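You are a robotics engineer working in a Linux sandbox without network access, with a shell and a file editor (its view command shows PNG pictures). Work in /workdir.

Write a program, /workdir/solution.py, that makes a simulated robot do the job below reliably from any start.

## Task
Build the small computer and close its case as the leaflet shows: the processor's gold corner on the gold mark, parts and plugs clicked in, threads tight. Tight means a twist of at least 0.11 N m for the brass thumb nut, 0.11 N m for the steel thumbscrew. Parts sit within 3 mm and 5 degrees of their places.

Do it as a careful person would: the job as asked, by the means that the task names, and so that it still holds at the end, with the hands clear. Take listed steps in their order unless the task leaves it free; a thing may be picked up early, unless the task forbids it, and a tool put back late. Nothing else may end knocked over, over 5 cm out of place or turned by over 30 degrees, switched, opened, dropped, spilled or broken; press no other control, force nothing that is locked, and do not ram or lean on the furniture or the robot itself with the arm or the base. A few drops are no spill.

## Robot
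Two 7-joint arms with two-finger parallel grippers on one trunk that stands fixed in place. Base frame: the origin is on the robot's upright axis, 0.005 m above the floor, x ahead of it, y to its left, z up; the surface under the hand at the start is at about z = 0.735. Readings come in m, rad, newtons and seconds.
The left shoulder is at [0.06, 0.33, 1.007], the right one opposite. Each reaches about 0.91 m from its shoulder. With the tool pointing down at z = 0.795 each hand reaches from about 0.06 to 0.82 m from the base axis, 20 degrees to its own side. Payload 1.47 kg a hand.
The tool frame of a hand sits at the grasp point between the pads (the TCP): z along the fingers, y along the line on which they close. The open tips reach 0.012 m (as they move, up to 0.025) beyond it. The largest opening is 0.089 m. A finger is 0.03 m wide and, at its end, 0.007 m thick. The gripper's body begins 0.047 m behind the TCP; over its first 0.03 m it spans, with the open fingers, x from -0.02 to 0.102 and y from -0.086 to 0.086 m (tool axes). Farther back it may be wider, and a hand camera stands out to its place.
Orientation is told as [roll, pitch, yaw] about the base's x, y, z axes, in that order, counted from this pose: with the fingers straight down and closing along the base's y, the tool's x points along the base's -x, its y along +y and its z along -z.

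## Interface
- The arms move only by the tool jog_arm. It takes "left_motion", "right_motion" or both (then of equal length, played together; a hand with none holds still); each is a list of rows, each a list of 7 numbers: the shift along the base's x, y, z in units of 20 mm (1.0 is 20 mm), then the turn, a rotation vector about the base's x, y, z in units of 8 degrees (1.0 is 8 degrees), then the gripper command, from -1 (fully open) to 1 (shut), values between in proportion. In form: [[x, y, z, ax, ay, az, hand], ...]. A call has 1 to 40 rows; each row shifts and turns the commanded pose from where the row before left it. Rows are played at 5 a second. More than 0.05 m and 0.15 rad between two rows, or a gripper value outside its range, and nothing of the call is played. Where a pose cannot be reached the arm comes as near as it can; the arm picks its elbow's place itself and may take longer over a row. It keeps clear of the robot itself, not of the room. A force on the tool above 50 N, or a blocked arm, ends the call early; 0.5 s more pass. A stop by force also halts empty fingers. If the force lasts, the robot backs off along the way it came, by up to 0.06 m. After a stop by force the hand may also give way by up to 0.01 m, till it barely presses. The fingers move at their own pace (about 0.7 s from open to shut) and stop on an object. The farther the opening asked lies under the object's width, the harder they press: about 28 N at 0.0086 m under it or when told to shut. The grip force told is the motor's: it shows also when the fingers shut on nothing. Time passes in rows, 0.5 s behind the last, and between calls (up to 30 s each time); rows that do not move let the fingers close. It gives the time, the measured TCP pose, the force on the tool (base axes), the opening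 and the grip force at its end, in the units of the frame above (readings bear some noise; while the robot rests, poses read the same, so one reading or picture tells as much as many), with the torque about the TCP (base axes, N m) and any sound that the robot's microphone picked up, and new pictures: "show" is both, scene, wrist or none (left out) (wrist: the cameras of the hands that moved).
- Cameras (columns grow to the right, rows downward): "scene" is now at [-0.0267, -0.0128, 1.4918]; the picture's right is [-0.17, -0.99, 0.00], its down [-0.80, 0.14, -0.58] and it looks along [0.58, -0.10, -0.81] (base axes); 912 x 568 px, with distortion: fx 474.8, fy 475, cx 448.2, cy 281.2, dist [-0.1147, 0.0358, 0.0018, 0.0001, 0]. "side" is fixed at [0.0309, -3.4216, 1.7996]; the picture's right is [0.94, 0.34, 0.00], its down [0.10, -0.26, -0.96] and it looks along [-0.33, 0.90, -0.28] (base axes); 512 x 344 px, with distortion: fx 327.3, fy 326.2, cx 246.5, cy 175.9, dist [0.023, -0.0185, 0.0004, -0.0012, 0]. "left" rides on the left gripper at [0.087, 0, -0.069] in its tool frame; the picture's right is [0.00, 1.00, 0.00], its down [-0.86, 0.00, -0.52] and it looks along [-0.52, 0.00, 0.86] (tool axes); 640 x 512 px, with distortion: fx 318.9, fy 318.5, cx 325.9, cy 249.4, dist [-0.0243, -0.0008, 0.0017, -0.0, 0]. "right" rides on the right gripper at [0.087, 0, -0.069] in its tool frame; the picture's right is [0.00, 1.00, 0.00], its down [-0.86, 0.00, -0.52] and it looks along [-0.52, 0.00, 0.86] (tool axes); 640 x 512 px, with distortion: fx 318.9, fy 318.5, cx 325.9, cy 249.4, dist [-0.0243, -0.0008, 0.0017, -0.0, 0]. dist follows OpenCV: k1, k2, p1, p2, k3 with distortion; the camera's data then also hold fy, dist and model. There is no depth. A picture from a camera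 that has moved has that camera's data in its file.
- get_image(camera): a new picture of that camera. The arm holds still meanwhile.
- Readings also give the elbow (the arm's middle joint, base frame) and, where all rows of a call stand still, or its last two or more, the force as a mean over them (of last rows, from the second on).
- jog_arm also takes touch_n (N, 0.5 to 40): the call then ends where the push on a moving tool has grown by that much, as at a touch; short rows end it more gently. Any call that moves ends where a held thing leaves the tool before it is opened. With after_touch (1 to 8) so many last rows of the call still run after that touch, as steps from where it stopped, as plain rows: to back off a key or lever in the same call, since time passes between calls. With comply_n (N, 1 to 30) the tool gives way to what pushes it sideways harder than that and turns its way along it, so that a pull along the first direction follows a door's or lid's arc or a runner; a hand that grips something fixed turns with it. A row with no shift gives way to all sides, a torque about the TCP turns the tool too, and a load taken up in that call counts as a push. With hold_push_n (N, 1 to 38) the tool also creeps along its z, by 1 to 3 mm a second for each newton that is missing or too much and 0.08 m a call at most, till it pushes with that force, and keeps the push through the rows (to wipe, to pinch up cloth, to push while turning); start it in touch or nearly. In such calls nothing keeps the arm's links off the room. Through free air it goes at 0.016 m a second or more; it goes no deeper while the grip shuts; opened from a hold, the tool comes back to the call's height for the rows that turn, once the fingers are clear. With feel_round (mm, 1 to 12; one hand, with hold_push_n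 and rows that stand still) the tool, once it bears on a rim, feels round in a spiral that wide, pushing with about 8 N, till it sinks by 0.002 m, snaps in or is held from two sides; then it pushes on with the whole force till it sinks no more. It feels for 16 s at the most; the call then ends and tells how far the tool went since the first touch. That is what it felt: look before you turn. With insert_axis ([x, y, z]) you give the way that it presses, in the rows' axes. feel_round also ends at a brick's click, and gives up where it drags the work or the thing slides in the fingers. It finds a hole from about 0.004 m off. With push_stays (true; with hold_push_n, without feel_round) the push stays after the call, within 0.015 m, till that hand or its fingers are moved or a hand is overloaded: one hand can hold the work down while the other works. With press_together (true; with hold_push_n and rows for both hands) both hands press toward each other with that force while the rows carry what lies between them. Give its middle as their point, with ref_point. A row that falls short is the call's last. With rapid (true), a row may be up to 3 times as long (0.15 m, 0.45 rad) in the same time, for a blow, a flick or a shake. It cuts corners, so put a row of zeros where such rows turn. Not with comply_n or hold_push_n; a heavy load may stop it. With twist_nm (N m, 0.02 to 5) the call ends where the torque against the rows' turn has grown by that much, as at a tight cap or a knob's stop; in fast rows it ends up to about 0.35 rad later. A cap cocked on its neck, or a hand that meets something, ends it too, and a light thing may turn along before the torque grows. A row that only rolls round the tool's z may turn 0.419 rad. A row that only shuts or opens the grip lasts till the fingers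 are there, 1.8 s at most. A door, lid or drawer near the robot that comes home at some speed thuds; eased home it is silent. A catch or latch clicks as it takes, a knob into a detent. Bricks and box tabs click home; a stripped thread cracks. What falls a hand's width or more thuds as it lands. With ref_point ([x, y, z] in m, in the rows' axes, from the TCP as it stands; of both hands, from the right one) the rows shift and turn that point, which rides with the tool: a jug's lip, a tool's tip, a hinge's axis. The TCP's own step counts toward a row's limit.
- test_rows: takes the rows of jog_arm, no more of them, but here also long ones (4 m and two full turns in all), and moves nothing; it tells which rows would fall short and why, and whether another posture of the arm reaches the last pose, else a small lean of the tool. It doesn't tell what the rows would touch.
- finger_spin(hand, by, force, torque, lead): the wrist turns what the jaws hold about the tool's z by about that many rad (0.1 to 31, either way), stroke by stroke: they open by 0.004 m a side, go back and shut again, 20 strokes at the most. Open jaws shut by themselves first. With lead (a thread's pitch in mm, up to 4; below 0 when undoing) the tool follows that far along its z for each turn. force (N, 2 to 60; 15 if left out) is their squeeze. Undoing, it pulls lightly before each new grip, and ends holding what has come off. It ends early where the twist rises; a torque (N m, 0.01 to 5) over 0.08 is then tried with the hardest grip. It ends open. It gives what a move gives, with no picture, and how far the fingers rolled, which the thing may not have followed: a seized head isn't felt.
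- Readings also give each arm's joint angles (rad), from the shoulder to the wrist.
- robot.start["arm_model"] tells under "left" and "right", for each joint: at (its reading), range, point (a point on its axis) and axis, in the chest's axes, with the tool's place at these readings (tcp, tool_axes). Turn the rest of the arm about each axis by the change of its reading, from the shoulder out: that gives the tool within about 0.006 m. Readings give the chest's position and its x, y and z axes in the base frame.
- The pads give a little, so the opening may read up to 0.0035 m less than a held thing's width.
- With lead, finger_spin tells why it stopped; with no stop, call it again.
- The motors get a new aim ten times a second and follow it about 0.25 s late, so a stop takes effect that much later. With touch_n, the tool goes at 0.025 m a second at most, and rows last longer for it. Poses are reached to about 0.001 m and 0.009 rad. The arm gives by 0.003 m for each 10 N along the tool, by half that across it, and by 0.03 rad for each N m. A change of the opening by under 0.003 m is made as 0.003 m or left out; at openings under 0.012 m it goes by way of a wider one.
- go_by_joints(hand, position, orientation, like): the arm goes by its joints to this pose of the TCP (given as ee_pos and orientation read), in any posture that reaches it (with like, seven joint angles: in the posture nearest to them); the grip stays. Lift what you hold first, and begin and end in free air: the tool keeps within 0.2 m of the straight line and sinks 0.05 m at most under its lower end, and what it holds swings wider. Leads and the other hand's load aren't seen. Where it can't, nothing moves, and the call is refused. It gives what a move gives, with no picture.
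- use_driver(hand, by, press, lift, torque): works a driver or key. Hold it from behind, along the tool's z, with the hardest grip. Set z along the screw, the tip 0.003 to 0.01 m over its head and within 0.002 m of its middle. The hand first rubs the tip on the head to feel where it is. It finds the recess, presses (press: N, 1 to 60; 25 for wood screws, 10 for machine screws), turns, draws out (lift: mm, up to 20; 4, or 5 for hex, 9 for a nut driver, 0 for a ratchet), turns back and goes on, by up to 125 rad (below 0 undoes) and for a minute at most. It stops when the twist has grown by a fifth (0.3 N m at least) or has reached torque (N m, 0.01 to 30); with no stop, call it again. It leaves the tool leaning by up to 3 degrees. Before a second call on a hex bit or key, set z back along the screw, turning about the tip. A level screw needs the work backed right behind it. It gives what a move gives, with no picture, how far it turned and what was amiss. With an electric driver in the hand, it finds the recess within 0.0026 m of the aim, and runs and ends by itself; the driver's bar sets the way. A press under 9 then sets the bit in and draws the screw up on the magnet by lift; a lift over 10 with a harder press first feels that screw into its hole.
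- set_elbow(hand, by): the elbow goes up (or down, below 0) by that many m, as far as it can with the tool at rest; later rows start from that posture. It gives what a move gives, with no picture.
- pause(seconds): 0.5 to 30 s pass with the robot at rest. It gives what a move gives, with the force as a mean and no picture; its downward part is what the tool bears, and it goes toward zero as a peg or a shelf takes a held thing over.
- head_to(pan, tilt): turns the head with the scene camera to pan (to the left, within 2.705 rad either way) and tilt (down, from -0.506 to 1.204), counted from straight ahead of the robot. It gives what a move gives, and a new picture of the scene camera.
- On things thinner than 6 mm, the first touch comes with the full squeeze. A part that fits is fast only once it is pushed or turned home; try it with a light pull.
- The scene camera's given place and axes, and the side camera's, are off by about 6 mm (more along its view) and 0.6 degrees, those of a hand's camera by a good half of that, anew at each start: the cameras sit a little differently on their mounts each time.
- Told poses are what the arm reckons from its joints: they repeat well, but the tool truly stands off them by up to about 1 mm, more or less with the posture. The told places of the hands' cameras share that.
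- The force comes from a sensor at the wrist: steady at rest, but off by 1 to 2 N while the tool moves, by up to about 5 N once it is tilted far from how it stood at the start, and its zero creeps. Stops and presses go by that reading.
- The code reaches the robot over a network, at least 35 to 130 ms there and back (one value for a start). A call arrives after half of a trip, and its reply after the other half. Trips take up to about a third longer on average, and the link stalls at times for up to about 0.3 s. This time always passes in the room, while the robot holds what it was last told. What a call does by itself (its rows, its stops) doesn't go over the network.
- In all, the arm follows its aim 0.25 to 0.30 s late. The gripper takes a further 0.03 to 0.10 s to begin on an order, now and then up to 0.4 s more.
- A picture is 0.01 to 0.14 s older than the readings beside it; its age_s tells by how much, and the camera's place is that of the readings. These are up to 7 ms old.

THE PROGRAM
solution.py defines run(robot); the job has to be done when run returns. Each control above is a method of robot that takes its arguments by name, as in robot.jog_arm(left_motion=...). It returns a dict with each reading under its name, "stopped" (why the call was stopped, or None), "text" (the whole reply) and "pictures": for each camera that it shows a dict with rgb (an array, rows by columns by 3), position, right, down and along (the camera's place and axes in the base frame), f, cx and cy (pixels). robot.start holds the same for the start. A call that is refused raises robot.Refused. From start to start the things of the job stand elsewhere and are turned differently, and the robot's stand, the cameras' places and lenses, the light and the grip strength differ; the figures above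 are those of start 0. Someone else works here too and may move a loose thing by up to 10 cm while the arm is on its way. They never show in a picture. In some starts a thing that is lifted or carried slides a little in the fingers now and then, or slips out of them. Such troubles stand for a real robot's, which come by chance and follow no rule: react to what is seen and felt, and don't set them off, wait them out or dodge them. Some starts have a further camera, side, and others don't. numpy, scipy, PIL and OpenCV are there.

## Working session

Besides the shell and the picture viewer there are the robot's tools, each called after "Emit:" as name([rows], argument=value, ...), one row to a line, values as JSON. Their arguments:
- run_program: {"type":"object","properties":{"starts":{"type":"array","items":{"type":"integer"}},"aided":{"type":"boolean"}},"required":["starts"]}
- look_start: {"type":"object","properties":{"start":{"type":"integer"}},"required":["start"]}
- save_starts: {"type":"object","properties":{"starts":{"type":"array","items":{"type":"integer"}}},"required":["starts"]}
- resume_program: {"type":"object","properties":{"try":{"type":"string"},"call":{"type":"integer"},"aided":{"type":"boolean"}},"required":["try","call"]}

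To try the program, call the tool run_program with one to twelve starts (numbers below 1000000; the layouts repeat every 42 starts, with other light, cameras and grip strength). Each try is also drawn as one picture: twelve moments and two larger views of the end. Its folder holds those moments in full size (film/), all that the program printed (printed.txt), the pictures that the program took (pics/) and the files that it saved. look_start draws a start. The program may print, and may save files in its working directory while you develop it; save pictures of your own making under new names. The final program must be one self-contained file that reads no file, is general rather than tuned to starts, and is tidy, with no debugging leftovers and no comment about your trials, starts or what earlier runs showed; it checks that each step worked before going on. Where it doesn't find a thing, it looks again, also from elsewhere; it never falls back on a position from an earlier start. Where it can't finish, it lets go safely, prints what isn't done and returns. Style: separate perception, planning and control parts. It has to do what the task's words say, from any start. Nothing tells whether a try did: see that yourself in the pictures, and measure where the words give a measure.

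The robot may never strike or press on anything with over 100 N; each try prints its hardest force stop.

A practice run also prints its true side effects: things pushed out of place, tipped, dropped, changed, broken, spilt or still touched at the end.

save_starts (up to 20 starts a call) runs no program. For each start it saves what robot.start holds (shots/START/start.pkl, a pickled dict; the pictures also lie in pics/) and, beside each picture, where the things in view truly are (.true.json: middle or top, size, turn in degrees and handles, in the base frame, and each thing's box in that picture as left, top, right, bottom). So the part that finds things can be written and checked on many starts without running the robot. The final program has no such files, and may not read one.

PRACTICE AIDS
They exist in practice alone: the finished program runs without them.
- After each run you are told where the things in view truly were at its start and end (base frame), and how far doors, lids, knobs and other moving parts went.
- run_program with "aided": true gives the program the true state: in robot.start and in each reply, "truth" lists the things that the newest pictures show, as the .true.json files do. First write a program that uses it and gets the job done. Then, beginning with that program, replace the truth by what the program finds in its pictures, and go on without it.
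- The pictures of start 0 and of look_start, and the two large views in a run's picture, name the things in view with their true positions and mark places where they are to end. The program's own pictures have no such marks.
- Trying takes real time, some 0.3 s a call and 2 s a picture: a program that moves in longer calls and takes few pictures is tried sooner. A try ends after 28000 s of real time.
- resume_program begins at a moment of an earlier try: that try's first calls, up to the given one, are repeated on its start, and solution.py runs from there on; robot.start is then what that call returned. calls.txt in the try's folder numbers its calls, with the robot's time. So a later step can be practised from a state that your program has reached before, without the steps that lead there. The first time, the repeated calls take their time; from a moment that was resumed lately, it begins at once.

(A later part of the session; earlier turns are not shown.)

View /tmp/all214_0.png

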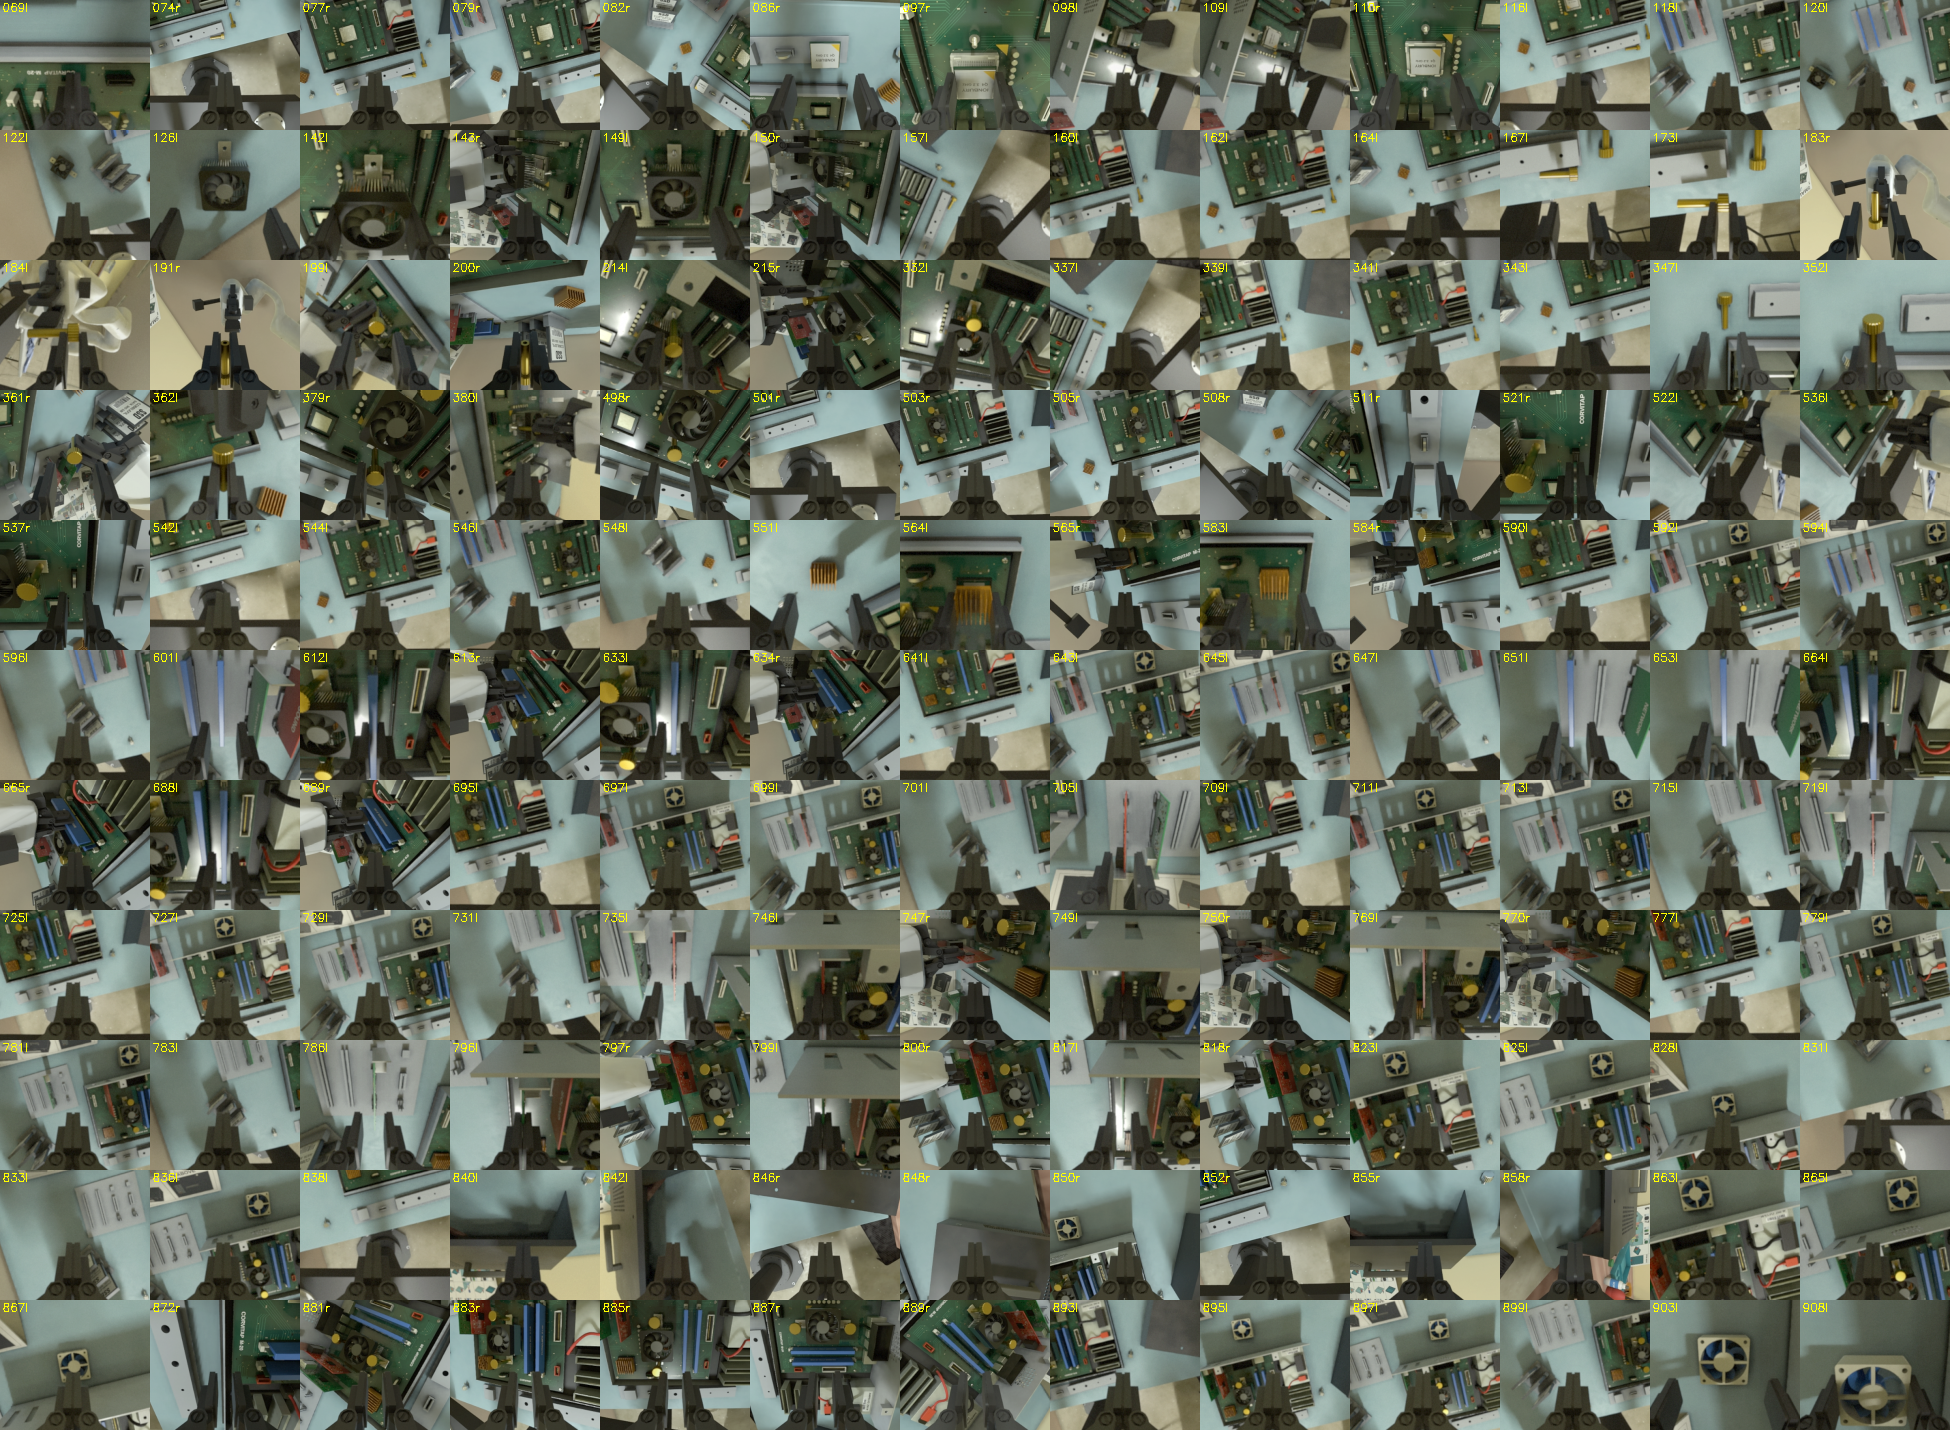

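View /tmp/all214_1.png

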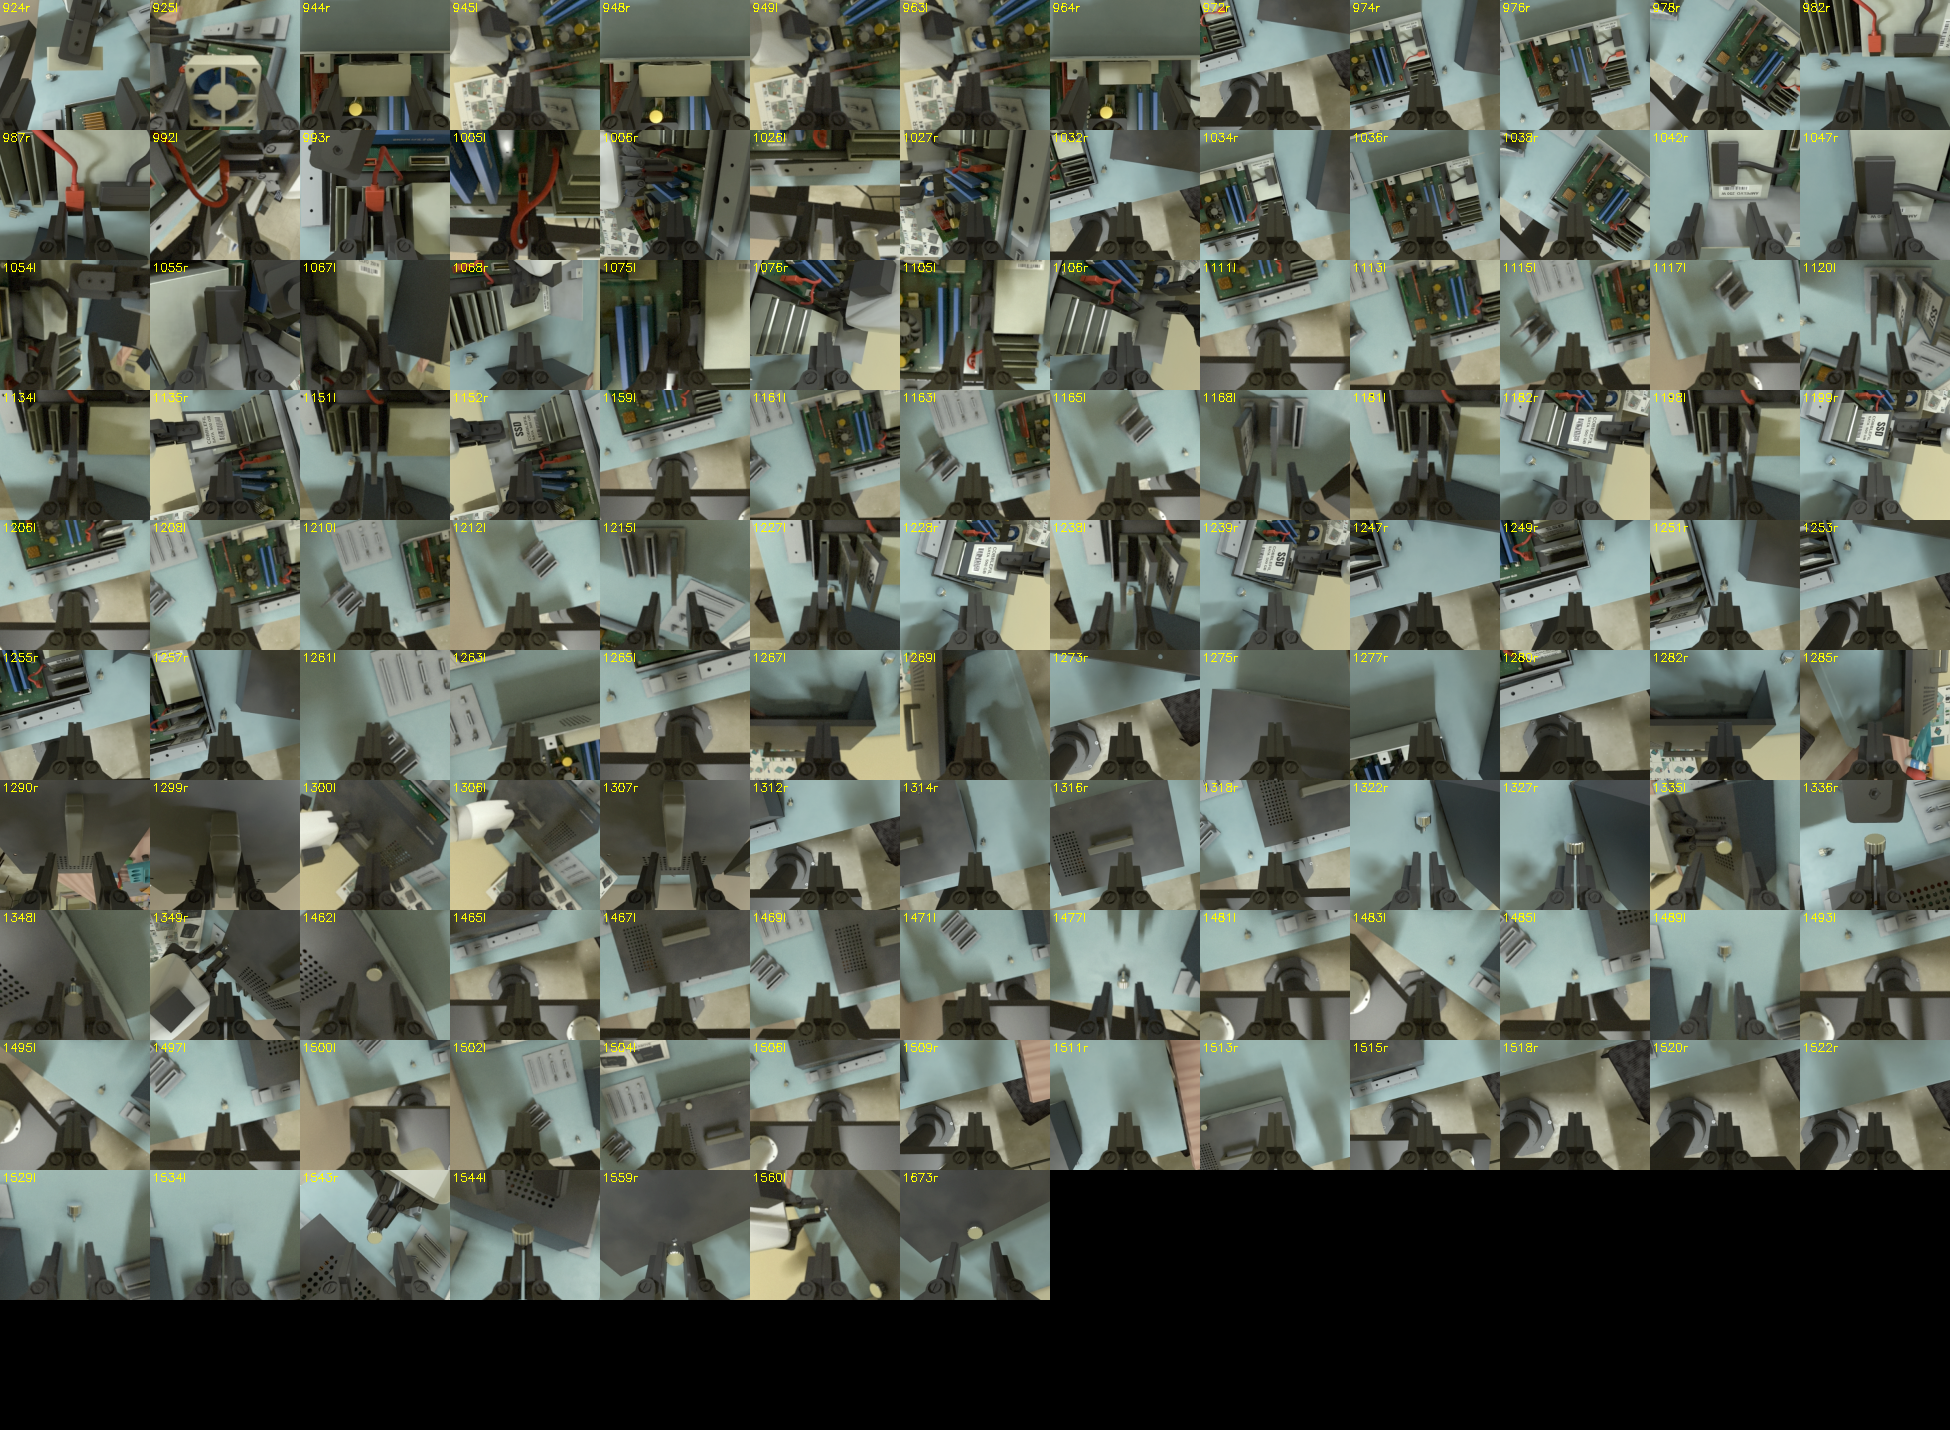

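View /tmp/all247_0.png

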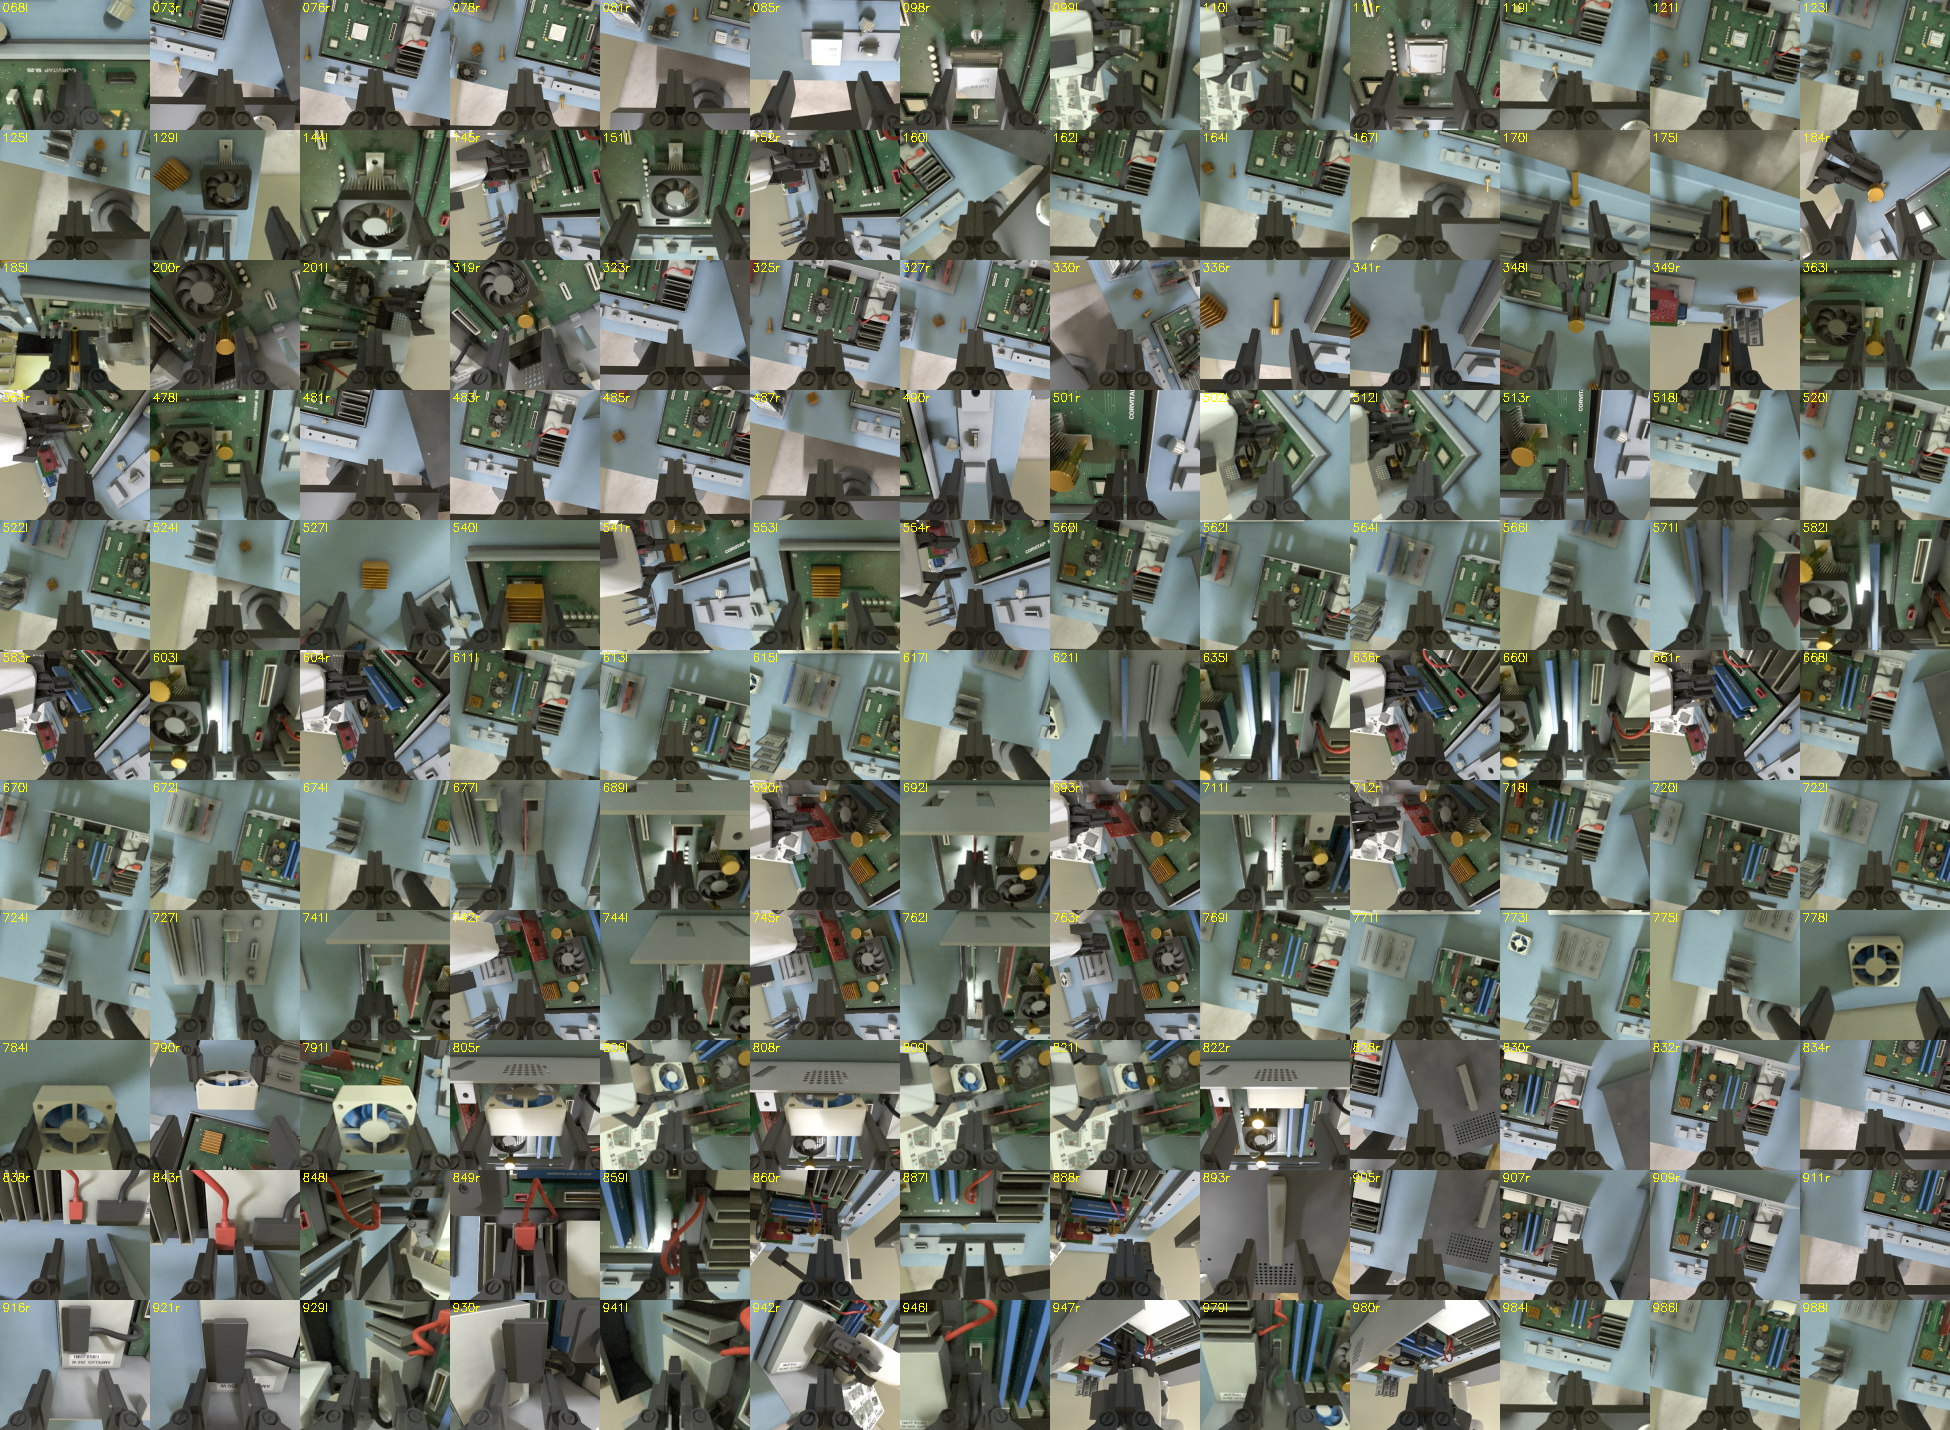

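View /tmp/all247_1.png

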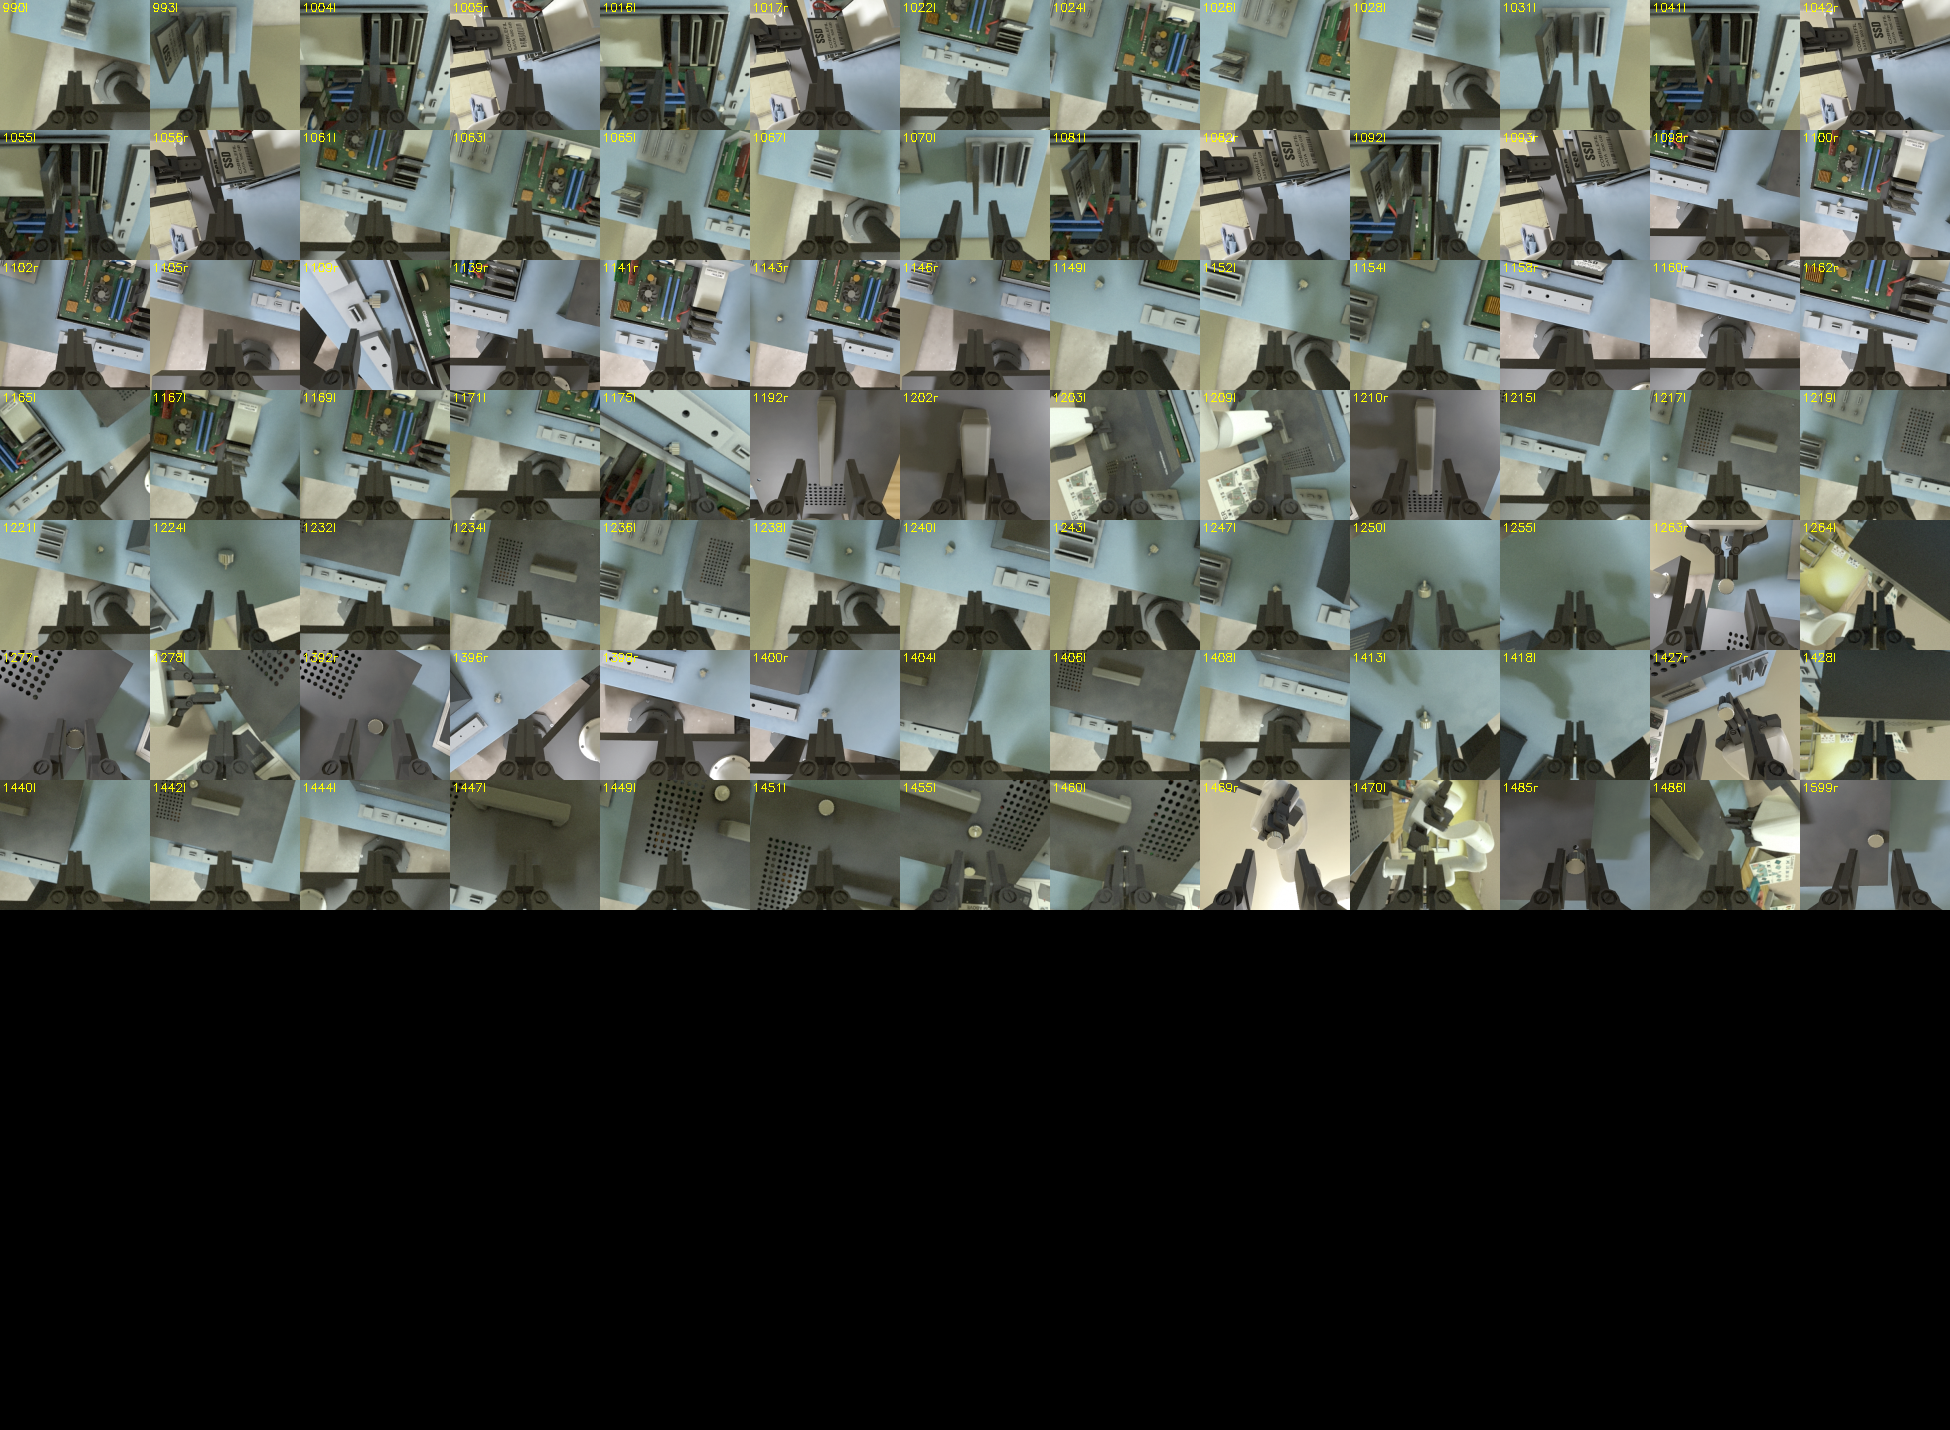

